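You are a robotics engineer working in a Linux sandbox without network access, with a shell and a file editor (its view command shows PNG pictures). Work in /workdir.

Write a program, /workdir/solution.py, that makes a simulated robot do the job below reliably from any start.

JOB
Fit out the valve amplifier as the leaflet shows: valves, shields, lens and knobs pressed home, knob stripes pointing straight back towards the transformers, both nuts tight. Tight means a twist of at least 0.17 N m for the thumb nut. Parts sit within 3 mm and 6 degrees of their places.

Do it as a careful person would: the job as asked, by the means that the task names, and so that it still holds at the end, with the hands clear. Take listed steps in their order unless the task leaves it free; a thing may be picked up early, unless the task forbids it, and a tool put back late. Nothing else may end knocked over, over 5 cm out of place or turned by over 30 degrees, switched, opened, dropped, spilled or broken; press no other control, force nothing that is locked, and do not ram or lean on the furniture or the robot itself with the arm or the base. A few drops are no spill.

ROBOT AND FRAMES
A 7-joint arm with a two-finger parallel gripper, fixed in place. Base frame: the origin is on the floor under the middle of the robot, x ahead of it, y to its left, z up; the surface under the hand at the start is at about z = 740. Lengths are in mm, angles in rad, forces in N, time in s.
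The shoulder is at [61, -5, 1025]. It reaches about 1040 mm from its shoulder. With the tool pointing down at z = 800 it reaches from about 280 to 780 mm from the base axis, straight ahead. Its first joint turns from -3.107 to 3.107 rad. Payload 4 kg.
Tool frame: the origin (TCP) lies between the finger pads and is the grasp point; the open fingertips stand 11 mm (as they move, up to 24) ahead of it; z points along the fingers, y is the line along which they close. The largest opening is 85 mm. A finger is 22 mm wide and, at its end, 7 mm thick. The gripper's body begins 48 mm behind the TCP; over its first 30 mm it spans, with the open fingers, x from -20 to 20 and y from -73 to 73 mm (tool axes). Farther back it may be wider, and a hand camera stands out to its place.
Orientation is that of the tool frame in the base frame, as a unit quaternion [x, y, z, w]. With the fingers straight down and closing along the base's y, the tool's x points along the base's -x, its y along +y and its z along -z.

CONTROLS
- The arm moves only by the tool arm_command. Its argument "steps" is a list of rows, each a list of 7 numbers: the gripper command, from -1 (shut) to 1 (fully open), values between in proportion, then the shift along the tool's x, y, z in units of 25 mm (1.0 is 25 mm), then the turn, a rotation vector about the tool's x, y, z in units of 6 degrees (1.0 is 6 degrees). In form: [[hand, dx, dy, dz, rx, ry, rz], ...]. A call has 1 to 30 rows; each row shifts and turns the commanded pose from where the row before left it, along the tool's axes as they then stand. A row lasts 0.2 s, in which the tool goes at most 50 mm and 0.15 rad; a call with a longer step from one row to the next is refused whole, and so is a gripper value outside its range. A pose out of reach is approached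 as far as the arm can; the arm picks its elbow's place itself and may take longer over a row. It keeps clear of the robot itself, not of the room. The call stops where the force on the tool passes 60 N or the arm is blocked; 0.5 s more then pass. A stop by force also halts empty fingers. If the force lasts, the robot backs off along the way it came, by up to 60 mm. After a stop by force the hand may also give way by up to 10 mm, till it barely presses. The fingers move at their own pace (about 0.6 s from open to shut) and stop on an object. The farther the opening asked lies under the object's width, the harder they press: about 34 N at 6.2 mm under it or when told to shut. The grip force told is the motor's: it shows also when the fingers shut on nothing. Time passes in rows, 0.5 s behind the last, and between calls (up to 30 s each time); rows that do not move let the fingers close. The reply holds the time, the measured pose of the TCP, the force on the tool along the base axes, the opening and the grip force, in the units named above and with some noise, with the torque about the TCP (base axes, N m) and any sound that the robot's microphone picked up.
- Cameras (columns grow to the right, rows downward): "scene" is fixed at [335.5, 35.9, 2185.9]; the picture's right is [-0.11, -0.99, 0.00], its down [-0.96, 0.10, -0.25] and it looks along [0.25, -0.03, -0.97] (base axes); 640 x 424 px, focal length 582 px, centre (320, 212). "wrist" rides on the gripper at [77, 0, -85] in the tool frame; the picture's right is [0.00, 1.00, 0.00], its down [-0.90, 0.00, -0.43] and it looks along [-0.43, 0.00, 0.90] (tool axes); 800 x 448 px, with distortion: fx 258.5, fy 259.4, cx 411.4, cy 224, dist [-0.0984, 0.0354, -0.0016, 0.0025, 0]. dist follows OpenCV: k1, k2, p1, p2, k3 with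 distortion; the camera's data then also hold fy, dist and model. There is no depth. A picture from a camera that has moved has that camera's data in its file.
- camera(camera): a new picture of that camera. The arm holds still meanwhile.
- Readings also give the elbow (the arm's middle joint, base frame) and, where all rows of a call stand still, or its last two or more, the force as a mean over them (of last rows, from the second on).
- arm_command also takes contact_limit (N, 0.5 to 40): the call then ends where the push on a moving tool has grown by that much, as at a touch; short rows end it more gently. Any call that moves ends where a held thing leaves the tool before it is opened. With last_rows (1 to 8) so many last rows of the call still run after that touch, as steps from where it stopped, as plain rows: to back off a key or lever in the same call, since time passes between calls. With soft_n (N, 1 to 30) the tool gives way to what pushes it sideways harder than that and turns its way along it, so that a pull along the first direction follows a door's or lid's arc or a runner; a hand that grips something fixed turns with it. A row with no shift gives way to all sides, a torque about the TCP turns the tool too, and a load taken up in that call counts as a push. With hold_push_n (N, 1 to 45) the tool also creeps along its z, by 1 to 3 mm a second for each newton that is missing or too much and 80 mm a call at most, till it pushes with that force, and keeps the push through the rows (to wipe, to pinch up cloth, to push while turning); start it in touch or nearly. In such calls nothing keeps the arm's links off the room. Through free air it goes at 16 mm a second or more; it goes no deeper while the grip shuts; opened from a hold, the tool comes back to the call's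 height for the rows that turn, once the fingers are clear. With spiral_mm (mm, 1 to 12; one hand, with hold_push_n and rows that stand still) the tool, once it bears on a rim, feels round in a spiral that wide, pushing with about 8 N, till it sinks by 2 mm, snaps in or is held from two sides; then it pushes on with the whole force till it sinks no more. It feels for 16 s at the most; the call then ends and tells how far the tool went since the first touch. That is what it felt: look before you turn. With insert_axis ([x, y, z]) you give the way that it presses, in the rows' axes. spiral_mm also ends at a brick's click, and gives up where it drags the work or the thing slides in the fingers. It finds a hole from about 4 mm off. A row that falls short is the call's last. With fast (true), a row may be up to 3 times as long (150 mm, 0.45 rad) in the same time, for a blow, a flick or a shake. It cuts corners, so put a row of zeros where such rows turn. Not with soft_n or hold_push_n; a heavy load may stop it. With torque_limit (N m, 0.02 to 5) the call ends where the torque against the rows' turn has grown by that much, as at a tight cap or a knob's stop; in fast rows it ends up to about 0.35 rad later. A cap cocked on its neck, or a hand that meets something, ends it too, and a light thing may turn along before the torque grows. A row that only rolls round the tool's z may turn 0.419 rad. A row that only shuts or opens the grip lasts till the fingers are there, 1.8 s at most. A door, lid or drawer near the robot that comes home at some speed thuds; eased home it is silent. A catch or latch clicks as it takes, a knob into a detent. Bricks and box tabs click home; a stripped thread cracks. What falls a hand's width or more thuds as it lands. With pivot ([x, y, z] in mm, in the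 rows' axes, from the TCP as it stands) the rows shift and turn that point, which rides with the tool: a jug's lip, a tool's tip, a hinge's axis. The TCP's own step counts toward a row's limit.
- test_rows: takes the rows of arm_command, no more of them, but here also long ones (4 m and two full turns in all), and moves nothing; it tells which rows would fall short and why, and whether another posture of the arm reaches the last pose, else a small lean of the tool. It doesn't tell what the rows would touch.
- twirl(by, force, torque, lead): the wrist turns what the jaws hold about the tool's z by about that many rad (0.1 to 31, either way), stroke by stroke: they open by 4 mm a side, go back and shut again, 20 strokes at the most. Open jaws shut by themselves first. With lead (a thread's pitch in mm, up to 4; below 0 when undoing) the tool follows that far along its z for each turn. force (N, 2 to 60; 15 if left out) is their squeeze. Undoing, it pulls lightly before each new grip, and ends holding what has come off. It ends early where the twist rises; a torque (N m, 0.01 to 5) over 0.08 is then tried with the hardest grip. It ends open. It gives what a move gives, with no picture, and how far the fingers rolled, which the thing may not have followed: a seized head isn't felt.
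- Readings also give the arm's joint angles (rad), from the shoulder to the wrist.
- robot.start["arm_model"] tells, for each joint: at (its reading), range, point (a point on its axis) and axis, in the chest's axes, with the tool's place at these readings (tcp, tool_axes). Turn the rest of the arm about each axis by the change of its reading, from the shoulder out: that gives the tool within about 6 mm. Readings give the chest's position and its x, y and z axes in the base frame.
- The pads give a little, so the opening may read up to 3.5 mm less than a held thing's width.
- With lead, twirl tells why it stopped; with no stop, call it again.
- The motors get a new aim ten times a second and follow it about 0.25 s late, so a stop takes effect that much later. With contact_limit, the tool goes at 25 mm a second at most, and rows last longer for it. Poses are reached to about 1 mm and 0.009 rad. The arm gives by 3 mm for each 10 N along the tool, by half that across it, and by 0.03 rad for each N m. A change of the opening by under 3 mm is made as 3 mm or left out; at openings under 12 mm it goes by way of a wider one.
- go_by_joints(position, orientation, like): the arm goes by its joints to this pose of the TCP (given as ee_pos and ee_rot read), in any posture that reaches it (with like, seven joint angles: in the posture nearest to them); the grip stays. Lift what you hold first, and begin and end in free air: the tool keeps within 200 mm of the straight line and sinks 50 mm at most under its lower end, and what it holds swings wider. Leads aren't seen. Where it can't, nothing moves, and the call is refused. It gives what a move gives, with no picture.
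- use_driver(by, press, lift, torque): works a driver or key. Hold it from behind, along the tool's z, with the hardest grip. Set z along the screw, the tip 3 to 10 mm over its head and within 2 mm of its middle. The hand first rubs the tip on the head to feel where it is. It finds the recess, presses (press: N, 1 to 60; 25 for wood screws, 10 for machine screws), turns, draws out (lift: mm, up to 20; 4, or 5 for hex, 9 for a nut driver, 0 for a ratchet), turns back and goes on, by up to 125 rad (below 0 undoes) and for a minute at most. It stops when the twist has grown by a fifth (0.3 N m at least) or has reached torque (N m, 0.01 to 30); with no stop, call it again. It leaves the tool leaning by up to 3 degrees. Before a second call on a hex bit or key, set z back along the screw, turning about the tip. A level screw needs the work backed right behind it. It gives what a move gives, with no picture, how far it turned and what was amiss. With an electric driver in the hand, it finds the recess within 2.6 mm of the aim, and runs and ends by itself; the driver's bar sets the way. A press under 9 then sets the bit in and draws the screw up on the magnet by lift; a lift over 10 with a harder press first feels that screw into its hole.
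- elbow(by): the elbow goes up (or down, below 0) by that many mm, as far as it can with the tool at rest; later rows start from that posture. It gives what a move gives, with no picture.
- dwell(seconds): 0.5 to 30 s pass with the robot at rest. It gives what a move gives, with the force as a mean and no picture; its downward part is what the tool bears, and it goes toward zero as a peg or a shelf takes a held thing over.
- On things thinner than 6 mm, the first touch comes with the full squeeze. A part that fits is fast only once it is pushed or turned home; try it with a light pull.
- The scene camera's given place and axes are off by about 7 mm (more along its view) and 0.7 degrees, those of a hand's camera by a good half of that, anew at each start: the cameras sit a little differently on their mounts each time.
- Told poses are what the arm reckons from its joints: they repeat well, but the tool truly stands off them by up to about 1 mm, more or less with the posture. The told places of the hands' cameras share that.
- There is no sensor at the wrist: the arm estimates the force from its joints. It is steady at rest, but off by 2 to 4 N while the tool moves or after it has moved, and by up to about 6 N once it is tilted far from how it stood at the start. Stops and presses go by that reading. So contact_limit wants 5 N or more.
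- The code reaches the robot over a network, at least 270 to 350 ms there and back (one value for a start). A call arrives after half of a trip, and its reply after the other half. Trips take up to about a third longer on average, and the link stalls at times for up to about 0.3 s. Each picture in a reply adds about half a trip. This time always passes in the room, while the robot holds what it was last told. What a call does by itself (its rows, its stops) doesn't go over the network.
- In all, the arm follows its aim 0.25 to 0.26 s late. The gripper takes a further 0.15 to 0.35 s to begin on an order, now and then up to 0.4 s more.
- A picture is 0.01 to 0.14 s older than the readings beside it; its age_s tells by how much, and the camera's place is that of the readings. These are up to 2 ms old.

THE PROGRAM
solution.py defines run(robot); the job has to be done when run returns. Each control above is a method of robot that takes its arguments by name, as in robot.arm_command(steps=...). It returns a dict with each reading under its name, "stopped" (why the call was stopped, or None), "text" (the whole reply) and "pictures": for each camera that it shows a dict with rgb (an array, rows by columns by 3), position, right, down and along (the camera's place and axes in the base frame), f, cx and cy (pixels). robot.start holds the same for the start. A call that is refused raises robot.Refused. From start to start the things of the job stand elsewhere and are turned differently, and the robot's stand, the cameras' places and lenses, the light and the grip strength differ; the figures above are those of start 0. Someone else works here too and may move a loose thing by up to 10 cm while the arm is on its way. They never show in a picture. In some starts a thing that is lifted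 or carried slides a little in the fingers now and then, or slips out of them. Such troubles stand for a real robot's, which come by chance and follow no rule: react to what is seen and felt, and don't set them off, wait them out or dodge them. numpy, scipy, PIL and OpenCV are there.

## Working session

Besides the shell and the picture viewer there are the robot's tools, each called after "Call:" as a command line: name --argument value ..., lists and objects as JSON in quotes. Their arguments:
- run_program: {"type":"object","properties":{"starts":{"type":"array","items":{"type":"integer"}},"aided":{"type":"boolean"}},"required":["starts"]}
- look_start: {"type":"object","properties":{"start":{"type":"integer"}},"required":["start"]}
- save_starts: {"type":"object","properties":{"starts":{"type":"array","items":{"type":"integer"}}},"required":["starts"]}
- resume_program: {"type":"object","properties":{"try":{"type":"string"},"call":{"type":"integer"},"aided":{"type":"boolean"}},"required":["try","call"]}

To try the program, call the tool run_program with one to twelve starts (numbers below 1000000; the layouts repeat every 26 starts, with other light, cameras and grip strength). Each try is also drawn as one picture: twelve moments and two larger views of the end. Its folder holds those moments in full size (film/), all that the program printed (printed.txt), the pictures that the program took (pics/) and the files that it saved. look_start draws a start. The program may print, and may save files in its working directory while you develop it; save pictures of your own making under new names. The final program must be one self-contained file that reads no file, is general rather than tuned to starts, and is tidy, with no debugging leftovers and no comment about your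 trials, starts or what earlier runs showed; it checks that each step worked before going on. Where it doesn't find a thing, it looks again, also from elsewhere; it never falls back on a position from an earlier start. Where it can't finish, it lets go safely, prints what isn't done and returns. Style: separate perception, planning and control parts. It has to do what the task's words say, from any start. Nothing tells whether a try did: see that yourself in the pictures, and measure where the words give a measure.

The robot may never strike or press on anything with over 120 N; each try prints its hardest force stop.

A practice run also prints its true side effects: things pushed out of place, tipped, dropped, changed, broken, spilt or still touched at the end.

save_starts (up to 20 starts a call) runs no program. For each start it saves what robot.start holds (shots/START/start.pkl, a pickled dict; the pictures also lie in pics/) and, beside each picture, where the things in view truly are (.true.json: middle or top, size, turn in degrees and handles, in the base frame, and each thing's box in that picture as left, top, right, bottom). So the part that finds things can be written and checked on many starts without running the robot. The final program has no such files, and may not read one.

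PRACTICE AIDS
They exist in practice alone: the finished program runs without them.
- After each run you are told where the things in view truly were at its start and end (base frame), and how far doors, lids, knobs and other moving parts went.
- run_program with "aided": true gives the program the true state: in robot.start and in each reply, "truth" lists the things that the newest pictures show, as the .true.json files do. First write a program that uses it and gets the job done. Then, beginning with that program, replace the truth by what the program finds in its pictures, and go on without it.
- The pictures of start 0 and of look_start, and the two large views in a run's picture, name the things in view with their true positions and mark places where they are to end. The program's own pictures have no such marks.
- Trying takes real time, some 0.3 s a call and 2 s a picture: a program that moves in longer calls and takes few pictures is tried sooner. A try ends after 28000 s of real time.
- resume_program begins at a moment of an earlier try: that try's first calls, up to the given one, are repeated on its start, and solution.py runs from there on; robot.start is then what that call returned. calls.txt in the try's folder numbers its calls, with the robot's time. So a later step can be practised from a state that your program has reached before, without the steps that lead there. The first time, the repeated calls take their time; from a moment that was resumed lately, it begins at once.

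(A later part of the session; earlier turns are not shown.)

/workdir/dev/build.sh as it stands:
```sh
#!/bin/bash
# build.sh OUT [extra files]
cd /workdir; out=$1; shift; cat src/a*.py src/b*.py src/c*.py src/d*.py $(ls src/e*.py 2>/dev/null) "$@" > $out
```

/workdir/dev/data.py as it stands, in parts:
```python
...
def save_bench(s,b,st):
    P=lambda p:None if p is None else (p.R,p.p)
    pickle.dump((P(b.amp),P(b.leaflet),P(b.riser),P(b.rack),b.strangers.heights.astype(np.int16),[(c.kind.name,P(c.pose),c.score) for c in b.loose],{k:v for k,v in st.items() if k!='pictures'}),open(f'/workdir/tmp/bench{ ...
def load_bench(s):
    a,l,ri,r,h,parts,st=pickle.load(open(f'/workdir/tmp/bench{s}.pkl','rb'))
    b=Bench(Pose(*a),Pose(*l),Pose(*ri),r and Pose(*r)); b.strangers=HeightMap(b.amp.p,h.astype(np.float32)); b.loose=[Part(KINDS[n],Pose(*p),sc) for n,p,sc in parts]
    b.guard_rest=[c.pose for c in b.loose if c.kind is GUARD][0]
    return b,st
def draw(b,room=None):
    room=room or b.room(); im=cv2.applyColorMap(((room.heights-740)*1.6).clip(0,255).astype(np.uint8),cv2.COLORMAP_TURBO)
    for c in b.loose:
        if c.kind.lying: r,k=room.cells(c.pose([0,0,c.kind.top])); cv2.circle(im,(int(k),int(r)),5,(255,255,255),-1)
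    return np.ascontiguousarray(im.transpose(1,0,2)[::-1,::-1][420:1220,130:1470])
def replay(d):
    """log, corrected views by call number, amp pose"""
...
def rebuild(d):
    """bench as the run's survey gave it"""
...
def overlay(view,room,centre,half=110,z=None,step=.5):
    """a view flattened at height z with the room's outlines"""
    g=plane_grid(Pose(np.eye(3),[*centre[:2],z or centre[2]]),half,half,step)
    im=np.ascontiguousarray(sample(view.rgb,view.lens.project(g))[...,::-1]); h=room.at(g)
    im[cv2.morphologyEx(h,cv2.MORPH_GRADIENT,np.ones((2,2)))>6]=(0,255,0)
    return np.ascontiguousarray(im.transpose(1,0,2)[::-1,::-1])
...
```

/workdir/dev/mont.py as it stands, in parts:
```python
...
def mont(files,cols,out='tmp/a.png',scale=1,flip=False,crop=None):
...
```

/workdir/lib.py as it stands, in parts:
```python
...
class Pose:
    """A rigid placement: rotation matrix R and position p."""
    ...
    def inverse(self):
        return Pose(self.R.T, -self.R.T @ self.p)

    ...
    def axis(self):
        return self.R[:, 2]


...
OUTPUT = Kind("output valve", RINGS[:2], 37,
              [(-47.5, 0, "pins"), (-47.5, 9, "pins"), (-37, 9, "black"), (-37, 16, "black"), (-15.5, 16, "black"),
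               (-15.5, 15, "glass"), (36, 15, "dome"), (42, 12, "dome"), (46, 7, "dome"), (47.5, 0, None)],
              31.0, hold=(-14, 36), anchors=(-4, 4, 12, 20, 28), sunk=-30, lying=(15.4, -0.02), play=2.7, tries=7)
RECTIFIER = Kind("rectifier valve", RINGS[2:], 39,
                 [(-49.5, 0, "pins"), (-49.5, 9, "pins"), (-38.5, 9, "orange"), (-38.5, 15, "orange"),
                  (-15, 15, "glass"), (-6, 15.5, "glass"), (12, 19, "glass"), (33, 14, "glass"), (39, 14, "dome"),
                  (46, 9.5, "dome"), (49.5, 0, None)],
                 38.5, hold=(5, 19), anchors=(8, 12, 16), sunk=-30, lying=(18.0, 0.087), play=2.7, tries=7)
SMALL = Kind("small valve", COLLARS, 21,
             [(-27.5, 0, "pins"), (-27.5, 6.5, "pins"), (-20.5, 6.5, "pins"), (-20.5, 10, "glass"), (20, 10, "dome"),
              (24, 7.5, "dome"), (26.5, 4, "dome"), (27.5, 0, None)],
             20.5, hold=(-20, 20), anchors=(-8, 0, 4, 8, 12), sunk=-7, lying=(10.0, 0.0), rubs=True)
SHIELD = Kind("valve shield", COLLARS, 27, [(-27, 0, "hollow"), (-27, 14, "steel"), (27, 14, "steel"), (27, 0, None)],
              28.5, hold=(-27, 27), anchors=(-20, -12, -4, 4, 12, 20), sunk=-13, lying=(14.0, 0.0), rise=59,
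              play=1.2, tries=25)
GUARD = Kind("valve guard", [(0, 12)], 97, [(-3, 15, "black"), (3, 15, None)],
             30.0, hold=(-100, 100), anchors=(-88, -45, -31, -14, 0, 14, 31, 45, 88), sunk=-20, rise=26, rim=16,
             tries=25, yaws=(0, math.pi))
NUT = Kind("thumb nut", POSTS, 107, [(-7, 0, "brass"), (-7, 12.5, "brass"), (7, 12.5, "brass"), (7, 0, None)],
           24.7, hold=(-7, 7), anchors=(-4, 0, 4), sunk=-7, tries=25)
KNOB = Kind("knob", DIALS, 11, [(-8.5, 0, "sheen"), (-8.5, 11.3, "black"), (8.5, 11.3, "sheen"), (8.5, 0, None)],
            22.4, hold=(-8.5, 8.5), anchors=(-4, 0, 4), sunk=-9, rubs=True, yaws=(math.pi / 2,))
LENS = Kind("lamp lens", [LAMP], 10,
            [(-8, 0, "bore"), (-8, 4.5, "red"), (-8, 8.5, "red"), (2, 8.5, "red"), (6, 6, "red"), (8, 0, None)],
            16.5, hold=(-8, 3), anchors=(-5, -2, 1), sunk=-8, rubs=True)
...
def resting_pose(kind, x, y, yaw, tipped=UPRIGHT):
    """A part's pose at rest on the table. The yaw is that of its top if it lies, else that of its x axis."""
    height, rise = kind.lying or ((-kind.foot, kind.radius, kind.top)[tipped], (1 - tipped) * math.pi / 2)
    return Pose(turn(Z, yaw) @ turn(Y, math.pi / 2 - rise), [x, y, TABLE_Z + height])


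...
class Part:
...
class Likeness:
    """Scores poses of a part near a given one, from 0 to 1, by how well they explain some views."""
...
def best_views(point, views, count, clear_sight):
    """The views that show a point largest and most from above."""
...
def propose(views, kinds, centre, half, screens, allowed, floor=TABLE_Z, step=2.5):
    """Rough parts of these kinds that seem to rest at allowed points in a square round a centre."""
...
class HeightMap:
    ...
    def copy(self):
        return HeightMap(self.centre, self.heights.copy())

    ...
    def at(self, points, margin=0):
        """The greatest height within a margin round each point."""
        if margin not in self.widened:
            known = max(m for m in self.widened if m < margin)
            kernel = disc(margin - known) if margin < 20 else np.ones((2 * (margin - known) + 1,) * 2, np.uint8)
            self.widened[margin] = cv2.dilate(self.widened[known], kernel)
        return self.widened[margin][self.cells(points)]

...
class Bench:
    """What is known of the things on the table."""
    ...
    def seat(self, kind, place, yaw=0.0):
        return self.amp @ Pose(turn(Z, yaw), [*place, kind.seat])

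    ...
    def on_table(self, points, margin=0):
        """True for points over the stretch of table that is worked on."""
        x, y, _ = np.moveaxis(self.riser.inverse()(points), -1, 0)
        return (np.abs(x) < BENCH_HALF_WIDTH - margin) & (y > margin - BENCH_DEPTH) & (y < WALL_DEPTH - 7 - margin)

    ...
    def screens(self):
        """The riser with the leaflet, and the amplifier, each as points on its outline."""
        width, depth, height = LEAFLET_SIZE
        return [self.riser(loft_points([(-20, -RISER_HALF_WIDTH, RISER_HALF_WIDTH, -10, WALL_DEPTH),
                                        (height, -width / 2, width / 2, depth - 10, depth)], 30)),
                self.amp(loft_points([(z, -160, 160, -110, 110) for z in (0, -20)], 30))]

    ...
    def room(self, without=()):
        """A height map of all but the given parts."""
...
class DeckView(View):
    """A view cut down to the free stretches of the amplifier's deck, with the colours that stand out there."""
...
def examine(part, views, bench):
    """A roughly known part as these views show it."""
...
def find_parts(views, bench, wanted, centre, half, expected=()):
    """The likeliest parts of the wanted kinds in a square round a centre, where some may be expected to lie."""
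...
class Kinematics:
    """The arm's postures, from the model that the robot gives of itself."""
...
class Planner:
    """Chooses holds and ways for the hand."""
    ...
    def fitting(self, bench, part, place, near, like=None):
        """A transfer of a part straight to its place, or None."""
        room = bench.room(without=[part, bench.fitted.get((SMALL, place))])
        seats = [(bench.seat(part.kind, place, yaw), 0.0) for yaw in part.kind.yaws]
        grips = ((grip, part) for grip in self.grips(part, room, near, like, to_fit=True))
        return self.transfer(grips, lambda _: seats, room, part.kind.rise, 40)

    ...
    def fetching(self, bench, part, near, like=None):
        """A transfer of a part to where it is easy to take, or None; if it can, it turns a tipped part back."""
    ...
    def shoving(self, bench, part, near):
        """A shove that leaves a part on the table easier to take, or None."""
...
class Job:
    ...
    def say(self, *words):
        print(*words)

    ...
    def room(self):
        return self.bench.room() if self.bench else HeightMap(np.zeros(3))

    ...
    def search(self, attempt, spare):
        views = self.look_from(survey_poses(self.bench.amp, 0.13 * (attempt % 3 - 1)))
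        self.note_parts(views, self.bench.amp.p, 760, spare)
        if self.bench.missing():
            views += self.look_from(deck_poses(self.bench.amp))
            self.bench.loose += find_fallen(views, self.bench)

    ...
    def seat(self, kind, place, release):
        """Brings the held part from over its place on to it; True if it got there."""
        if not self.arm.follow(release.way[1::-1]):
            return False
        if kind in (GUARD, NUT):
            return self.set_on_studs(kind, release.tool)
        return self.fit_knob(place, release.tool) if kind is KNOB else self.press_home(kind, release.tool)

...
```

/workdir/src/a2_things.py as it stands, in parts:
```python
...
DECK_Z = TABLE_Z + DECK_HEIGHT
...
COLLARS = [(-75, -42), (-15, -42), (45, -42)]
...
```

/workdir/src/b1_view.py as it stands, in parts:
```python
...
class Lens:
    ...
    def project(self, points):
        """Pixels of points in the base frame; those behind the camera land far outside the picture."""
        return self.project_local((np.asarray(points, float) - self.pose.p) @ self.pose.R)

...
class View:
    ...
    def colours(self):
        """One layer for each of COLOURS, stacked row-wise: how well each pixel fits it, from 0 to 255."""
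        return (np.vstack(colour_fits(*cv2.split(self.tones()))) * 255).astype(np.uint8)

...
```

```bash
cd /workdir
cat > tmp/d4.py <<'E'
import sys,re
for d in sys.argv[1:]:
    print('==',d); L=[l.rstrip() for l in open(d+'/say.txt')]
    out=None
    for l in L:
        l=re.sub(r'\s+',' ',l); l=l.replace('np.float64','').replace('array','')
        if 'DROP' in l:
            if out: print(out[:900])
            out=l; name=l.split('DROP ')[1].split(' [')[0]; place=cur
            continue
        m=re.match(r'\d+ (\w[\w ]*?) (\(.*?\)) (fit|fetch|shove)',l)
        if m:
            cur=(m.group(1),m.group(2))
            if out and cur!=place: print(out[:900]); out=None
        if out and not re.search(r'touch \[|push|press|twirl|stripe|spiral|search',l):
            l=l.split(' ',1)[1]
            if m: l=l.split(') ')[1]
            l=re.sub(r' off \[.*','',l); l=re.sub(r'laid .*','laid',l); l=re.sub(r'refused .*','ref',l)
            out+=' | '+l
    if out: print(out[:900])
E
python tmp/d4.py runs/041_start*
```

```text
== runs/041_start106
428 DROP valve shield [-121. -73. 192.] | loose [] ['valve shield'] | loose [] [] | FAILED valve shield gave up
536 DROP thumb nut [112. -19. 189.] | loose [('thumb nut', ([112., -19., 7.]), 0, 0.74)] [] | fit [ 446. -337.] 0 3.0 | seen 0.91 moved 0.2 0 [0.91 0.73 0.01] | gap 0.1
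683 DROP thumb nut [-137. -15. 190.] | loose [('thumb nut', ([-124., -15., 7.]), 0, 0.69)] [] | fetch [660. 64.] 0 5.6 | seen 0.70 moved 0.3 0 [ 0.7 0.64 -0.03] | gap -0.2 | laid | fit [475. 240.] 0 3.0 | seen 0.86 moved 0.4 0 [0.86 0.69 0. ] | gap 0.1
801 DROP knob [ 80. -106. 191.] | loose [('knob', ([ 83., -101., 9.]), 0, 0.59)] [] | fetch [ 574. -144.] 0 2.6 | seen 0.43 moved 2.8 0 [ 0.43 0.4 -0.49] | fetch [ 569. -140.] 0 2.8 | seen 0.55 moved 1.6 0 [ 0.55 0.52 -0.33] | gap 0.4 | laid | fit [475. 240.] 0 2.5 | seen 0.91 moved 0.3 0 [ 0.91 0.82 -0.54] | gap 0.4
914 DROP knob [ 16. -85. 189.] | loose [('knob', ([ 16., -85., 9.]), 0, 0.55)] [] | fetch [590. -77.] 0 3.1 | seen 0.56 moved 2.0 0 [ 0.56 0.38 -0.32] | gap 0.4 | laid | fit [475. 240.] 0 2.7 | seen 0.89 moved 2.5 0 [ 0.89 0.77 -0.69] | gap 0.4
1075 DROP lamp lens [156. -85. 191.] | loose [] ['lamp lens'] | loose [] ['lamp lens'] | FAILED lamp lens gave up | MB 463
== runs/041_start107
55 DROP output valve [-62. 37. 198.] | loose [('output valve', ([-74., -2., 15.]), 0, 0.67)] [] | fetch [833. 395.] 0 2.4 | seen 0.88 moved 0.9 1 None | gap 0.2 | laid | fit [395. 441.] 0 4.0 | seen 0.84 moved 1.2 1 None | gap 0.2 | loose [('output valve', ([-75., -2., 15.]), 0, 0.56)] [] | loose [('output valve', ([-75., -2., 15.]), 0, 0.59)] [] | FAILED output valve gave up
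749 DROP thumb nut [128. -28. 189.] | loose [('output valve', ([-79., -2., 15.]), 0, 0.47), ('thumb nut', ([127., -27., 7.]), 0, 0.75)] [] | fetch [ 648. -186.] 0 3.2 | seen 0.77 moved 0.1 0 [ 0.77 0.67 -0.02] | gap 0.0 | lost 0.0 [ 645. -187. 1000.] | loose [('output valve', ([-79., -4., 15.]), 0, 0.47), ('thumb nut', ([126., -28., 7.]), 0, 0.71)] [] | fetch [ 647. -186.] 0 3.2 | seen 0.77 moved 0.4 0 [ 0.77 0.68 -0.03] | gap 0.0 | laid | fit [ 435. -299.] 0 3.1 | seen 0.89 moved 0.5 0 [0.89 0.74 0.01] | gap 0.0
927 DROP thumb nut [-110. 12. 188.] | loose [] ['output valve', 'thumb nut'] | loose [] ['output valve', 'thumb nut'] | FAILED thumb nut gave up
1023 DROP knob [ 84. -125. 190.] | loose [] ['output valve', 'thumb nut'] | fit [ 544. -141.] 0 4.5 | seen 0.72 moved 0.1 0 [ 0.72 0.6 -0.61] | gap 0.5
1134 DROP knob [-87. -81. 189.] | loose [('knob', ([-91., -82., 9.]), 0, 0.57)] ['output valve', 'thumb nut'] | fetch [593. 31.] 0 3.2 | seen 0.32 moved 3.6 0 [0.32 0.32 0. ] | fetch [593. 31.] 0 3.4 | seen 0.45 moved 0.7 0 [ 0.45 0.38 -0.23] | fetch [593. 31.] 0 3.9 | seen 0.45 moved 3.7 90 [ 0.44 0.45 -0.23] | fit [ 685. -443.] 0 4.3 | seen 0.83 moved 0.9 0 [ 0.83 0.72 -0.83] | gap 0.5 | loose [('knob', ([-86., -78., 9.]), 0, 0.64)] ['output valve', 'thumb nut'] | loose [('knob', ([-86., -78., 9.]), 0, 0.67)] ['output valve', 'thumb nut'] | FAILED knob gave up
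1350 DROP lamp lens [168. -83. 188.] | loose [('knob', ([-86., -77., 9.]), 0, 0.63)] ['output valve', 'thumb nut'] | fetch [ 593. -366.] 2 6.5 | seen 0.77 moved 0.2 0 [0.77 0.73 0.87] | gap 0.4 | laid | fetch [435. 301.] 1 7.8 | seen 0.79 moved 9.4 97 [ 0.78 0.79 -0.17] | plan lost | fetch [426. 302.] 1 9.3 | seen 0.75 moved 3.0 14 [ 0.75 0.75 -0.07] | plan lost | fetch [428. 303.] 1 11.2 | seen 0.77 moved 0.3 2 [ 0.75 0.77 -0.09] | gap -0.1 | laid | fit [ 455. -269.] 0 3.9 | seen 0.73 moved 2.7 90 [ 0.71 0.73 -0.25] | loose [('knob', ([-87., -78., 9.]), 0, 0.7)] ['output valve', 'thumb nut'] | fetch [ 457. -272.] 1 3.5 | seen 0.73 moved 3.2 13 [ 0.71 0.73 -0.26] | gap 0.4 | laid | fetch [ 455. -269.] 1 7.9 | seen 0.83 moved 1.7 0 [ 0.83 0.83 -0.16] | gap 0.7 | laid | fit [ 455. -269.] 0 3.9 | seen 0.73 moved 7.5 180 [0.73 0.7 0.91] | FAILED lamp lens a lamp lens could not be found or fi
== runs/041_start108
286 DROP valve shield [ -2. -72. 196.] | loose [] ['valve shield'] | fit [749. 255.] 0 4.4 | seen 0.73 moved 0.4 6 None | gap -0.5
404 DROP valve shield [-33. -51. 187.] | loose [] ['valve shield'] | fetch [532. 199.] 0 2.1 | seen 0.79 moved 1.0 0 None | gap -1.3 | laid | fit [455. 270.] 0 4.1 | seen 0.74 moved 1.6 2 None | gap -0.5 | loose [] [] | loose [] [] | FAILED valve shield gave up
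656 DROP thumb nut [107. -21. 189.] | loose [('thumb nut', ([107., -20., 7.]), 0, 0.73)] [] | fit [ 502. -336.] 0 3.0 | seen 0.87 moved 0.2 0 [0.87 0.71 0.01] | gap 0.1 | lost 0.0 [ 502. -334. 998.] | fetch [ 502. -367.] 2 5.4 | seen 0.80 moved 0.3 0 [0.8 0.59 0.34] | gap 0.1 | laid | fetch [ 435. -300.] 1 5.7 | seen 0.87 moved 0.6 0 [ 0.65 0.87 -0.62] | gap 0.1 | laid | fit [ 435. -300.] 0 3.2 | seen 0.88 moved 1.1 0 [ 0.88 0.73 -0. ] | gap 0.1
831 DROP thumb nut [-105. 7. 189.] | loose [] ['thumb nut'] | loose [] ['thumb nut'] | FAILED thumb nut gave up
986 DROP knob [ 83. -106. 189.] | loose [] ['thumb nut'] | fetch [ 422. -133.] 2 6.1 | seen 0.94 moved 0.2 0 [0.94 0.44 0.34] | gap 0.4 | laid | fetch [455. 270.] 1 5.4 | seen 0.90 moved 0.9 0 [ 0.87 0.9 -0.24] | gap 0.0 | lost 0.0 [450. 286. 794.] | loose [] ['thumb nut'] | fit [456. 273.] 0 3.3 | seen 0.89 moved 0.6 0 [ 0.89 0.62 -0.59] | gap 0.4 | laid | fit [ 396. -380.] 0 3.6 | seen 0.91 moved 0.3 0 [ 0.91 0.82 -1.06] | gap 0.4
1327 DROP knob [-10. -75. 190.] | loose [('knob', ([-11., -76., 8.]), 0, 0.55)] ['thumb nut'] | loose [('knob', ([-11., -76., 8.]), 0, 0.74)] ['thumb nut'] | FAILED knob gave up
1422 DROP lamp lens [136. -88. 190.] | loose [('knob', ([-10., -76., 8.]), 0, 0.69)] ['thumb nut'] | fetch [ 439. -632.] 1 3.6 | seen 0.72 moved 1.7 98 [ 0.73 0.72 -0.13] | plan lost | fetch [ 438. -631.] 1 7.5 | seen 0.73 moved 2.2 12 [ 0.72 0.73 -0.07] | gap -0.5 | laid | fit [ 455. -270.] 0 3.9 | seen 0.78 moved 3.4 90 [ 0.74 0.78 -0.15] | fetch [ 456. -266.] 1 3.6 | seen 0.72 moved 3.3 5 [ 0.72 0.72 -0.2 ] | gap 0.3 | laid | fetch [ 455. -270.] 1 7.6 | seen 0.77 moved 0.9 2 [ 0.76 0.77 -0.13] | gap 0.3 | laid | loose [('knob', ([-11., -76., 8.]), 0, 0.76)] ['thumb nut'] | fit [ 452. -270.] 0 3.7 | seen 0.78 moved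 0.6 0 [ 0.78 0.75 -0.27] | gap 0.3 | MB 467
== runs/041_start109
103 DROP output valve [-73. -2. 177.] | loose [] ['output valve'] | loose [] ['output valve'] | FAILED output valve gave up
326 DROP valve shield [ 46. -45. 193.] | loose [] ['valve shield'] | fetch [713. -48.] 0 3.2 | seen 0.79 moved 1.6 1 None | gap -0.1 | laid | fit [ 396. -340.] 0 4.7 | seen 0.75 moved 10.2 4 None | gap -0.4
594 DROP valve shield [-51. -18. 197.] | loose [] ['output valve'] | fit [ 421. -376.] 0 5.6 | seen 0.84 moved 0.6 0 None | gap -0.4 | laid | fit [ 334. -452.] 0 4.4 | seen 0.84 moved 0.9 0 None | gap -0.9
846 DROP thumb nut [115. -6. 188.] | loose [('thumb nut', ([111., -72., 7.]), 0, 0.61)] ['output valve'] | fetch [ 554. -372.] 0 3.7 | seen 0.44 moved 2.9 0 [ 0.44 0.44 -0.01] | fetch [ 554. -372.] 0 3.7 | seen 0.64 moved 0.4 0 [0.64 0.58 0.01] | gap -0.3 | laid | fit [ 396. -340.] 0 3.3 | seen 0.86 moved 0.3 0 [ 0.86 0.69 -0.02] | gap 0.1
977 DROP thumb nut [-105. 11. 187.] | loose [] ['output valve', 'thumb nut'] | loose [] ['output valve', 'thumb nut'] | FAILED thumb nut gave up
1073 DROP knob [106. -90. 190.] | loose [] ['output valve', 'thumb nut'] | fit [ 587. -468.] 0 3.1 | seen 0.84 moved 1.4 0 [ 0.84 0.73 -0.68] | gap 0.4
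1192 DROP knob [-14. -91. 184.] | loose [] ['output valve', 'thumb nut'] | loose [('knob', ([-13., -91., 9.]), 0, 0.55)] ['output valve', 'thumb nut'] | fetch [ 535. -247.] 0 4.1 | seen 0.28 moved 1.7 0 [ 0.28 0.26 -0.01] | fetch [ 535. -248.] 0 4.8 | seen 0.35 moved 2.5 0 [ 0.35 0.33 -0.04] | fetch [ 535. -248.] 0 4.8 | seen 0.43 moved 4.1 0 [0.43 0.43 0.07] | fetch [ 535. -248.] 0 5.8 | seen 0.56 moved 5.8 90 [ 0.54 0.56 -0.56] | FAILED knob gave up
1370 DROP knob [-92. -97. 191.] | loose [('knob', ([-94., -98., 9.]), 0, 0.67)] ['output valve', 'thumb nut'] | fetch [ 527. -166.] 0 2.6 | seen 0.35 moved 1.8 0 [0.35 0.3 0.04] | fetch [ 528. -166.] 0 3.2 | seen 0.38 moved 10.7 180 [0.38 0.32 0.64] | fetch [ 528. -166.] 0 3.3 | seen 0.43 moved 5.1 90 [0.4 0.43 0.22] | loose [('knob', ([-94., -98., 9.]), 0, 0.77), ('knob', ([-82., -3., 9.]), 0, 0.5)] ['thumb nut'] | fetch [ 528. -166.] 0 3.3 | seen 0.35 moved 6.5 180 [0.35 0.33 0.27] | FAILED knob gave up
1519 DROP lamp lens [153. -82. 188.] | loose [('knob', ([-94., -98., 9.]), 0, 0.68)] ['thumb nut', 'lamp lens'] | loose [('knob', ([-94., -98., 9.]), 0, 0.82)] ['thumb nut', 'lamp lens'] | FAILED lamp lens gave up | MB 464
== runs/041_start110
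257 DROP valve shield [ 21. -67. 200.] | loose [] ['valve shield'] | fit [350. 193.] 0 4.2 | seen 0.75 moved 0.3 1 None | gap 0.0 | ref | laid | fit [367. 353.] 0 3.9 | seen 0.79 moved 0.5 0 None | gap -1.2
496 DROP valve shield [-71. -69. 182.] | loose [] ['valve shield', 'valve shield'] | loose [] ['valve shield', 'valve shield'] | FAILED valve shield gave up | loose [] ['valve shield', 'valve shield'] | loose [] ['valve shield', 'valve shield'] | FAILED valve shield gave up
693 DROP thumb nut [107. -35. 188.] | loose [('thumb nut', ([107., -35., 7.]), 0, 0.71)] ['valve shield', 'valve shield'] | fit [ 455. -263.] 0 3.0 | seen 0.90 moved 0.1 0 [0.9 0.72 0.01] | gap 0.1
809 DROP thumb nut [-144. -15. 189.] | loose [('valve shield', ([130., 44., 14.]), 0, 0.51)] ['valve shield'] | loose [('valve shield', ([127., 37., 14.]), 0, 0.5), ('thumb nut', ([-142., -15., 7.]), 0, 0.61)] ['valve shield'] | fetch [610. 83.] 0 3.6 | seen 0.00 moved 0.0 0 None | fetch [609. 83.] 0 3.3 | seen 0.74 moved 1.2 0 [ 0.74 0.6 -0. ] | gap 0.1 | laid | fit [394. 340.] 0 3.1 | seen 0.86 moved 0.8 0 [ 0.86 0.72 -0.01] | gap 0.1
1008 DROP knob [ 34. -86. 188.] | loose [('valve shield', ([115., 24., 14.]), 0, 0.52), ('knob', ([ 34., -87., 9.]), 0, 0.56)] ['valve shield'] | fetch [537. -94.] 0 4.3 | seen 0.47 moved 0.5 0 [ 0.47 0.35 -0.61] | gap -0.1 | laid | fit [ 344. -390.] 0 2.9 | seen 0.87 moved 1.0 0 [ 0.87 0.65 -0.71] | gap 0.5 | laid | fit [ 343. -390.] 0 3.2 | seen 0.91 moved 0.7 0 [ 0.91 0.83 -0.99] | gap 0.5 | laid | fit [343. 451.] 0 3.4 | seen 0.91 moved 0.4 0 [ 0.91 0.73 -0.56] | gap 0.5 | laid | fit [ 344. -390.] 0 3.3 | seen 0.90 moved 0.3 0 [ 0.9 0.64 -0.58] | gap 0.5 | laid | loose [] ['valve shield', 'valve shield'] | fit [ 345. -390.] 0 3.4 | seen 0.89 moved 0.6 0 [ 0.89 0.77 -0.5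 ] | gap 0.5 | laid | fit [ 345. -390.] 0 3.4 | seen 0.91 moved 0.2 0 [ 0.91 0.79 -0.69] | gap 0.5 | laid | fit [ 394. -240.] 0 3.8 | seen 0.91 moved 0.8 0 [ 0.91 0.82 -0.96] | gap 0.5 | laid | FAILED knob a knob could
== runs/041_start111
56 DROP output valve [-114. 7. 181.] | loose [] ['output valve'] | fit [742. 384.] 0 3.8 | seen 0.78 moved 3.4 2 None | gap 0.1 | ref | loose [('output valve', ([21., 20., 15.]), 0, 0.56)] []
738 DROP thumb nut [132. -19. 189.] | loose [('thumb nut', ([131., -19., 7.]), 0, 0.69)] ['output valve'] | fetch [ 606. -141.] 0 3.4 | seen 0.76 moved 0.4 0 [ 0.76 0.65 -0.07] | gap 0.1 | laid | fit [ 345. -390.] 0 3.0 | seen 0.91 moved 1.1 0 [0.91 0.71 0. ] | gap 0.1
855 DROP thumb nut [-83. 20. 187.] | loose [] ['output valve', 'thumb nut'] | loose [] ['output valve', 'thumb nut'] | FAILED thumb nut gave up
978 DROP knob [ 91. -102. 190.] | loose [('knob', ([ 92., -104., 9.]), 0, 0.73)] ['output valve', 'thumb nut'] | fetch [ 521. -102.] 0 2.6 | seen 0.48 moved 5.5 0 [ 0.48 0.45 -1.18] | gap 0.0 | laid | fit [ 345. -390.] 0 2.9 | seen 0.91 moved 1.8 0 [ 0.91 0.8 -0.68] | gap 0.4
1081 DROP knob [ 10. -98. 189.] | loose [] ['output valve', 'thumb nut', 'knob'] | fit [ 550. -411.] 0 2.9 | seen 0.81 moved 0.7 0 [ 0.81 0.75 -0.82] | gap 0.4 | loose [] ['output valve', 'thumb nut', 'knob'] | loose [] ['output valve', 'thumb nut'] | FAILED knob gave up
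1243 DROP lamp lens [135. -87. 190.] | loose [] ['output valve', 'thumb nut'] | fetch [ 496. -209.] 2 6.5 | seen 0.74 moved 0.2 0 [0.74 0.7 0.62] | gap 0.3 | laid | fetch [395. 340.] 1 7.8 | seen 0.70 moved 11.5 1 [ 0.7 0.7 -0.26] | gap 0.3 | laid | fit [395. 340.] 0 4.0 | seen 0.76 moved 4.4 0 [ 0.76 0.74 -0.29] | gap 0.3 | MB 462
== runs/041_start112
135 DROP rectifier valve [ 6. -24. 182.] | loose [('rectifier valve', ([-44., -68., 18.]), 0, 0.61)] [] | fetch [657. -66.] 0 4.5 | seen 0.56 moved 0.2 0 None | gap -0.1 | laid | fit [495. -60.] 0 5.7 | seen 0.80 moved 6.2 1 None | gap 0.3
492 DROP thumb nut [103. -17. 188.] | loose [('thumb nut', ([103., -17., 7.]), 0, 0.59)] [] | fetch [ 707. -213.] 0 6.2 | seen 0.62 moved 0.8 0 [0.62 0.51 0.01] | gap -24.7 | fetch [ 718. -227.] 0 6.1 | seen 0.00 moved 0.0 0 None | fetch [ 718. -227.] 0 6.4 | seen 0.74 moved 0.2 0 [ 0.74 0.63 -0. ] | gap -24.7 | fit [ 682. -350.] 0 3.2 | seen 0.82 moved 0.1 0 [0.82 0.67 0.05] | gap 0.1
788 DROP thumb nut [-91. -38. 188.] | loose [] ['thumb nut'] | loose [] ['thumb nut'] | FAILED thumb nut gave up
884 DROP knob [ 84. -120. 191.] | loose [] ['thumb nut'] | fetch [ 508. -213.] 1 4.8 | seen 0.94 moved 0.7 1 [ 0.9 0.94 -0.15] | gap 0.4 | laid | fit [485. 220.] 0 2.6 | seen 0.94 moved 1.6 180 [0.94 0.86 0.76] | fetch [484. 219.] 2 5.9 | seen 0.91 moved 0.2 0 [0.91 0.51 0.44] | gap 0.4 | laid | fetch [485. 220.] 1 5.3 | seen 0.85 moved 6.7 6 [ 0.84 0.85 -0.45] | gap 0.4 | laid | fit [485. 220.] 0 2.6 | seen 0.88 moved 0.8 0 [ 0.88 0.55 -0.42] | plan lost | loose [] ['thumb nut'] | fit [484. 219.] 0 2.6 | seen 0.89 moved 0.3 0 [ 0.89 0.65 -0.69] | gap 0.4
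1084 DROP knob [ 51. -115. 189.] | loose [] ['thumb nut'] | fit [ 440. -150.] 0 3.1 | seen 0.88 moved 2.8 90 [ 0.86 0.88 -0.29] | fetch [ 440. -150.] 1 5.2 | seen 0.84 moved 0.3 0 [ 0.86 0.84 -0.53] | gap 0.4 | laid | fit [ 495. -200.] 0 3.3 | seen 0.88 moved 2.2 0 [ 0.88 0.77 -0.86] | plan lost | fit [ 494. -202.] 0 2.8 | seen 0.85 moved 0.1 0 [ 0.85 0.68 -0.77] | gap 0.4
1259 DROP lamp lens [ 139. -112. 190.] | loose [] ['thumb nut'] | fit [ 532. -229.] 0 3.7 | seen 0.74 moved 0.7 0 [ 0.74 0.72 -0.26] | gap 0.3 | MB 463
```

```bash
cd /workdir && export OMP_NUM_THREADS=1 && dev/build.sh lib.py && cat > tmp/d5.py <<'E'
from dev.data import *
import re
# every drop: truth just after it, and flattened picture
ims=[]
for s in (106,107,108,109,110,111,112):
    d=f'runs/041_start{s}'; L,V,amp=replay(d)
    for l in open(d+'/say.txt'):
        m=re.match(r'(\d+) +DROP ([a-z ]+) \[',l)
        if not m: continue
        n=int(m.group(1)); k=KINDS[m.group(2)]
        calls=[c for c in V.calls if n<c<n+45]
        seen={}
        for c in calls[:20]:
            for t in L[c][3].get('truth') or []:
                if NAMES.get(t['name']) is k:
                    q=amp.inverse()(t['centre']).round()
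                    if abs(q[0])<260 and abs(q[1])<200 and min(np.linalg.norm(q-[*pl,k.seat]) for pl in k.places)>3: seen[tuple(q)]=t['yaw']
        print(s,n,k.name,l.split('[')[1].strip(),'->',[(np.array(a).astype(int).tolist(),round(b)) for a,b in seen.items()][:3])
E
python tmp/d5.py
```

```text
106 428 valve shield -121.  -73.  192.] -> [([-177, 5, -38], 90)]
106 536 thumb nut 112. -19. 189.] -> []
106 683 thumb nut -137.  -15.  190.] -> []
106 801 knob 80. -106.  191.] -> [([79, -107, 8], -94), ([219, -127, -44], -95)]
106 914 knob 16. -85. 189.] -> [([219, -127, -44], -95)]
106 1075 lamp lens 156. -85. 191.] -> [([156, -84, 10], -92)]
107 55 output valve -62.  37. 198.] -> [([-74, -2, 16], 47)]
107 749 thumb nut 128. -28. 189.] -> []
107 927 thumb nut -110.   12.  188.] -> []
107 1023 knob 84. -125.  190.] -> [([83, -131, -44], -81), ([254, -69, -44], -117)]
107 1134 knob -87. -81. 189.] -> [([-90, -82, 8], -99)]
107 1350 lamp lens 168. -83. 188.] -> []
108 286 valve shield -2. -72. 196.] -> [([-2, -73, 27], -156)]
108 404 valve shield -33. -51. 187.] -> [([-258, -143, -38], -135), ([-2, -73, 27], -156)]
108 656 thumb nut 107. -21. 189.] -> []
108 831 thumb nut -105.    7.  189.] -> []
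108 986 knob 83. -106.  189.] -> []
108 1327 knob -10. -75. 190.] -> [([-11, -75, 8], -91)]
108 1422 lamp lens 136. -88. 190.] -> []
109 103 output valve -73.  -2. 177.] -> [([-72, -4, 48], 168)]
109 326 valve shield 46. -45. 193.] -> [([44, -45, 39], -150), ([-212, 87, -38], -92)]
109 594 valve shield -51. -18. 197.] -> [([-5, -18, 14], 166)]
109 846 thumb nut 115.  -6. 188.] -> []
109 977 thumb nut -105.   11.  187.] -> [([-62, 2, 108], -137)]
109 1073 knob 106. -90. 190.] -> [([208, -39, -44], 135), ([104, -92, 9], -90)]
109 1192 knob -14. -91. 184.] -> [([104, -92, 9], -90), ([-13, -91, 8], -90)]
109 1370 knob -92. -97. 191.] -> [([104, -92, 9], -90), ([-94, -99, 8], -91)]
109 1519 lamp lens 153. -82. 188.] -> [([154, -84, 10], -172)]
110 257 valve shield 21. -67. 200.] -> [([22, -65, 28], -131)]
110 496 valve shield -71. -69. 182.] -> [([-68, -68, 27], 136), ([-17, -67, 14], -174)]
110 693 thumb nut 107. -35. 188.] -> [([106, -35, 7], 33)]
110 809 thumb nut -144.  -15.  189.] -> [([-142, -14, 8], 114)]
110 1008 knob 34. -86. 188.] -> [([33, -86, 8], -82)]
111 56 output valve -114.    7.  181.] -> [([-13, 26, 15], -16)]
111 738 thumb nut 132. -19. 189.] -> [([131, -19, 7], 110)]
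111 855 thumb nut -83.  20. 187.] -> []
111 978 knob 91. -102.  190.] -> [([92, -104, 8], -82)]
111 1081 knob 10. -98. 189.] -> []
111 1243 lamp lens 135. -87. 190.] -> [([199, -130, -44], -149)]
112 135 rectifier valve 6. -24. 182.] -> [([-43, -66, 20], -176)]
112 492 thumb nut 103. -17. 188.] -> []
112 788 thumb nut -91. -38. 188.] -> []
112 884 knob 84. -120.  191.] -> []
112 1084 knob 51. -115.  189.] -> []
112 1259 lamp lens 139. -112.  190.] -> [([119, -192, -44], -109)]
```

```bash
cd /workdir && export OMP_NUM_THREADS=1 && grep -n "" runs/041_start108/say.txt | sed -n '/DROP valve shield \[-33/,/valve guard/p' | grep -v "touch\|push\|press" | cut -c1-150; cat > tmp/d6.py <<'E'
from dev.data import *
import time
ims=[]
for s,xy,yaw in ((106,(-177,5),90),(108,(-10,-154),-89)):
    d=f'runs/041_start{s}'
    f=f'tmp/bench{s}.pkl'
    if not os.path.exists(f):
        b,V0,st=rebuild(d); save_bench(s,b,st)
    b,st=load_bench(s)
    b.loose=[p for p in b.loose if p.kind in (KNOB,LENS,NUT,GUARD)]
    for k in (OUTPUT,RECTIFIER,SMALL,SHIELD):
        for pl in k.places[(k is SHIELD):]: b.fitted[k,pl]=Part(k,b.seat(k,pl))
    part=Part(SHIELD,resting_pose(SHIELD,*b.amp([*xy,0])[:2],math.radians(yaw if s==108 else 0)))
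    b.loose.append(part)
    pl=Planner(Kinematics(st)); near=np.array(st['joint angles'])
    t=time.time()
    for name,plan in (('fit',pl.fitting(b,part,COLLARS[0],near)),('fetch',pl.fetching(b,part,near)),('shove',pl.shoving(b,part,near))):
        print(s,name,plan and (round(plan.cost,1) if name!='shove' else (plan.on_top,plan.end.tool.p-plan.start.tool.p)))
    ims.append(draw(b)[100:600,350:1000])
mont(ims,2)
E
python tmp/d6.py
```

```text
68:404   DROP valve shield [-33. -51. 187.]
69:405 valve shield search
70:446   loose [] ['valve shield']
71:446 valve shield (-15, -42) fetch [532. 199.] 0 2.1
72:450   seen 0.79 moved 1.0 0 None
73:455   gap -1.3 off [-0.3 -0.6 -0.3]
74:460   laid [-1.6 -0.5 -1.2]
75:463 valve shield (-15, -42) fit [455. 270.] 0 4.1
76:468   seen 0.74 moved 1.6 2 None
77:473   gap -0.5 off [ 0.3  0.7 -0.1]
96:535 valve shield search
97:565   loose [] []
98:565 valve shield search
99:594   loose [] []
100:594 valve shield search
101:594   FAILED valve shield gave up
102:594 valve guard (0, 12) fit [ 784. -392.] 0 2.8
106 fit None
106 fetch None
106 shove (False, array([-155.,    0.,    0.]))
108 fit 6.9
108 fetch 3.1
108 shove (False, array([-25.63,  89.4 ,   0.  ]))
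```

View /workdir/tmp/a.png

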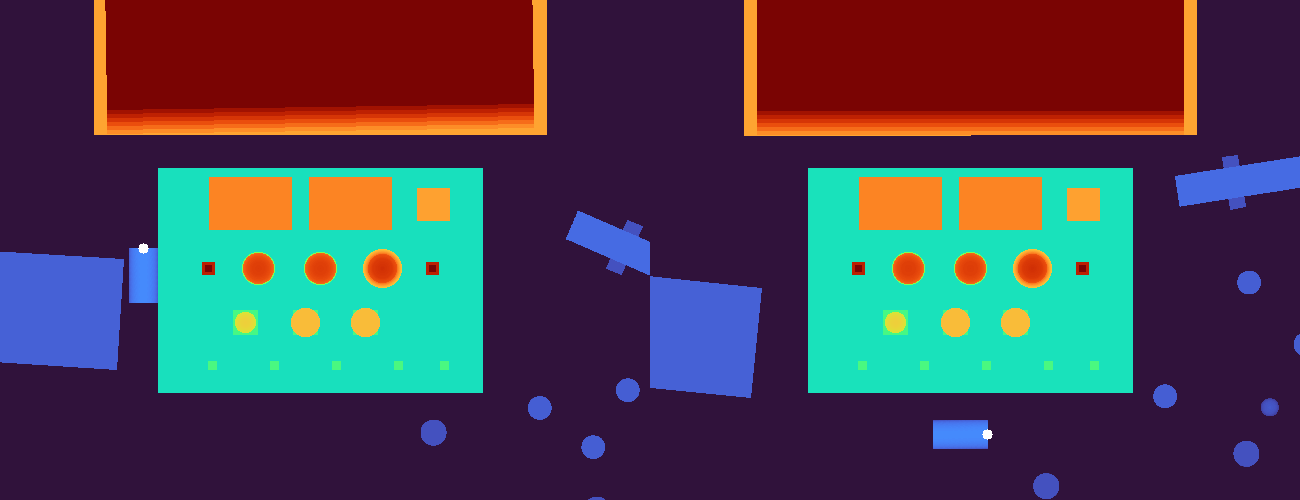

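```bash
cd /workdir && export OMP_NUM_THREADS=1 && grep -n "" runs/041_start106/say.txt | sed -n '/DROP valve shield/,/valve guard/p' | cut -c1-150; cat > tmp/d7.py <<'E'
from dev.data import *
import time
ims=[]
for s,spans in ((106,((429,470),(470,515))),(108,((535,565),(565,594)))):
    d=f'runs/041_start{s}'
    b,st=load_bench(s); L,V,amp=replay(d)
    b.loose=[p for p in b.loose if p.kind in (KNOB,LENS,NUT,GUARD)]
    for k in (OUTPUT,RECTIFIER,SMALL,SHIELD):
        for pl in k.places[(k is SHIELD):]: b.fitted[k,pl]=Part(k,b.seat(k,pl))
    pl=Planner(Kinematics(st)); near=np.array(st['joint angles'])
    for lo,hi in spans:
        views=[V[n] for n in V.calls if lo<n<=hi][:14]
        f=find_parts(views,b,[SHIELD,SHIELD],b.amp.p,760)
        for p in f:
            print(s,lo,b.amp.inverse()(p.pose.p).round(1),p.pose.axis.round(2),round(p.score,2),pl.shoving(b,p,near) is not None)
            for v in best_views(p.pose.p,views,4,b.room().clear_sight)[:3]:
                im=overlay(v,b.room(),p.pose.p,60,step=.6); ims.append(im)
mont(ims,6)
E
python tmp/d7.py
```

```text
85:428   DROP valve shield [-121.  -73.  192.]
86:429 valve shield search
87:470   loose [] ['valve shield']
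88:470 valve shield search
89:498   loose [] []
90:498 valve shield search
91:498   FAILED valve shield gave up
92:498 valve guard (0, 12) fit [ 680. -428.] 0 2.7
106 470 [700.8 267.8 -37.9] [0.99 0.14 0.  ] 0.57 False
108 535 [696.  290.5 -37.9] [0.94 0.33 0.  ] 0.6 FalseTraceback (most recent call last):
  File "/workdir/tmp/d7.py", line 18, in <module>
    mont(ims,6)
    ~~~~^^^^^^^
  File "/workdir/dev/mont.py", line 11, in mont
    h=max(i.shape[0] for i in ims); w=max(i.shape[1] for i in ims)
ValueError: max() iterable argument is empty
```

View /workdir/tmp/a.png

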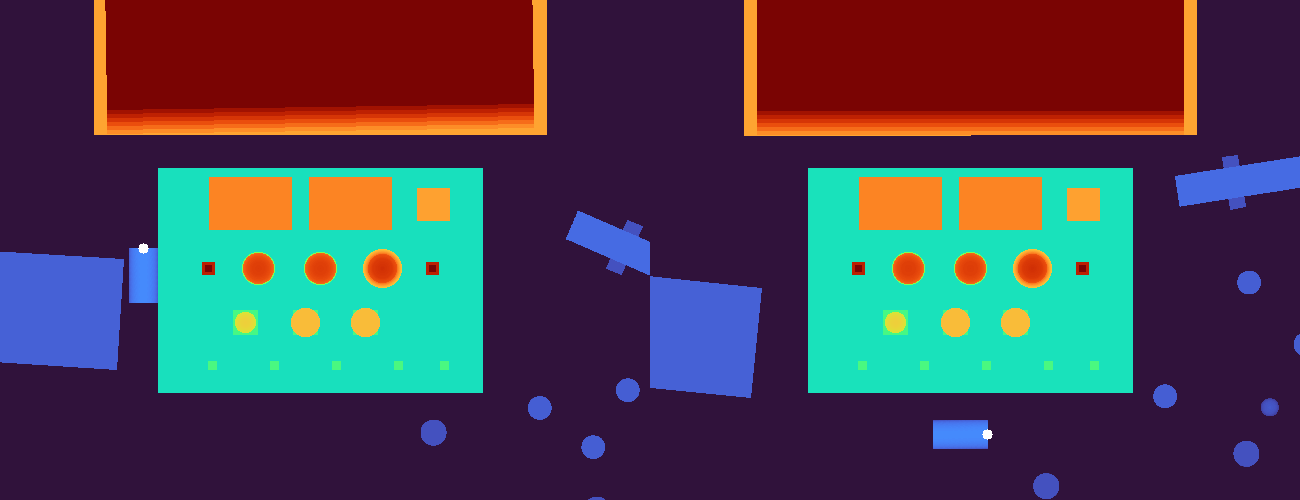

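```bash
cd /workdir && export OMP_NUM_THREADS=1 && cat > tmp/d7.py <<'E'
from dev.data import *
import time
ims=[]
s=106
d=f'runs/041_start{s}'
b,st=load_bench(s); L,V,amp=replay(d)
b.loose=[p for p in b.loose if p.kind in (KNOB,LENS,NUT,GUARD)]
for k in (OUTPUT,RECTIFIER,SMALL,SHIELD):
    for pl in k.places[(k is SHIELD):]: b.fitted[k,pl]=Part(k,b.seat(k,pl))
pl=Planner(Kinematics(st)); near=np.array(st['joint angles'])
views=[V[n] for n in V.calls if 429<n<=470]
print(len(views))
f=find_parts(views,b,[SHIELD,SHIELD],b.amp.p,760)
for p in f: print(s,b.amp.inverse()(p.pose.p).round(1),p.pose.axis.round(2),round(p.score,2))
p=Part(SHIELD,resting_pose(SHIELD,*b.amp([-177,5,0])[:2],0))
room=b.room()
bv=best_views(p.pose.p,views,4,room.clear_sight)
print([round(float(Likeness(SHIELD,p.pose,[v])([p.pose])[0]),2) for v in bv]); q=examine(p,bv,b); print(b.amp.inverse()(q.pose.p),q.score)
print([b.amp.inverse()(x.pose.p).round() for x in propose(views,[SHIELD],b.amp.p,760,b.screens(),lambda pts: b.on_table(pts,-25)&(room.at(pts)<DECK_Z-5))])
for v in bv: ims.append(overlay(v,room,p.pose.p,60,step=.4))
mont(ims,4)
E
python tmp/d7.py
```

```text
20
[0.25, 0.46, 0.35, 0.42]
[-184.1     5.27  -37.87] 0.45569941508846024
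[array([-702.,  -90.,  -38.]), array([-693.,   22.,  -38.]), array([-560.,   45.,  -38.]), array([-680.,   40.,  -38.]), array([-688.,  285.,  -38.]), array([-680.,  265.,  -38.]), array([-665.,  290.,  -38.])]
```

View /workdir/tmp/a.png

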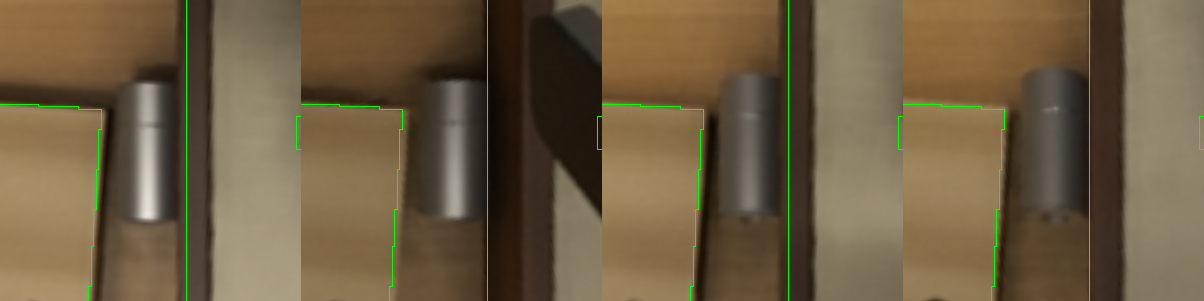

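```bash
cd /workdir && export OMP_NUM_THREADS=1 && cat > tmp/d8.py <<'E'
from dev.data import *
import re
ims=[]
CASES=[(109,'knob',1370,(-94,-99)),(109,'knob',1192,(-13,-91)),(107,'knob',1134,(-90,-82)),(106,'knob',801,(79,-107))]
for s,name,n0,xy in CASES:
    d=f'runs/041_start{s}'; L,V,amp=replay(d)
    b=Bench(amp,amp,amp); 
    for k in (OUTPUT,RECTIFIER,SMALL,SHIELD,GUARD):
        for pl in k.places: b.fitted[k,pl]=Part(k,b.seat(k,pl))
    n=next(int(l.split()[0]) for l in open(d+'/say.txt') if ' seen ' in l and int(l.split()[0])>n0)
    calls=[c for c in V.calls if c<=n][-2:]
    p=Part(KNOB,Pose(np.eye(3),amp([*xy,8.5])))
    for c in calls:
        v=V[c]; dv=DeckView(v,b); u=v.lens.project(p.pose.p).round().astype(int); r=45 if c==calls[-1] else 22
        sl=np.s_[max(u[1]-r,0):u[1]+r,max(u[0]-r,0):u[0]+r]
        im=v.rgb[sl][...,::-1].copy(); im[dv.clear[sl]<.99,0]=160
        H=len(v.rgb); C=dv.colours.reshape(-1,H,800)
        lay=np.dstack([C[0][sl],C[1][sl],C[2][sl]])
        ims+=[cv2.resize(x,(200,200),interpolation=cv2.INTER_NEAREST) for x in (im,lay)]
        print(s,c,Likeness(KNOB,p.pose,[dv])([p.pose]))
mont(ims,4)
E
python tmp/d8.py
```

```text
109 1414 [0.43]
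109 1416 [0.27]
109 1276 [0.37]
109 1278 [0.19]
107 1178 [0.38]
107 1180 [0.21]
106 845 [0.4]
106 847 [0.]
```

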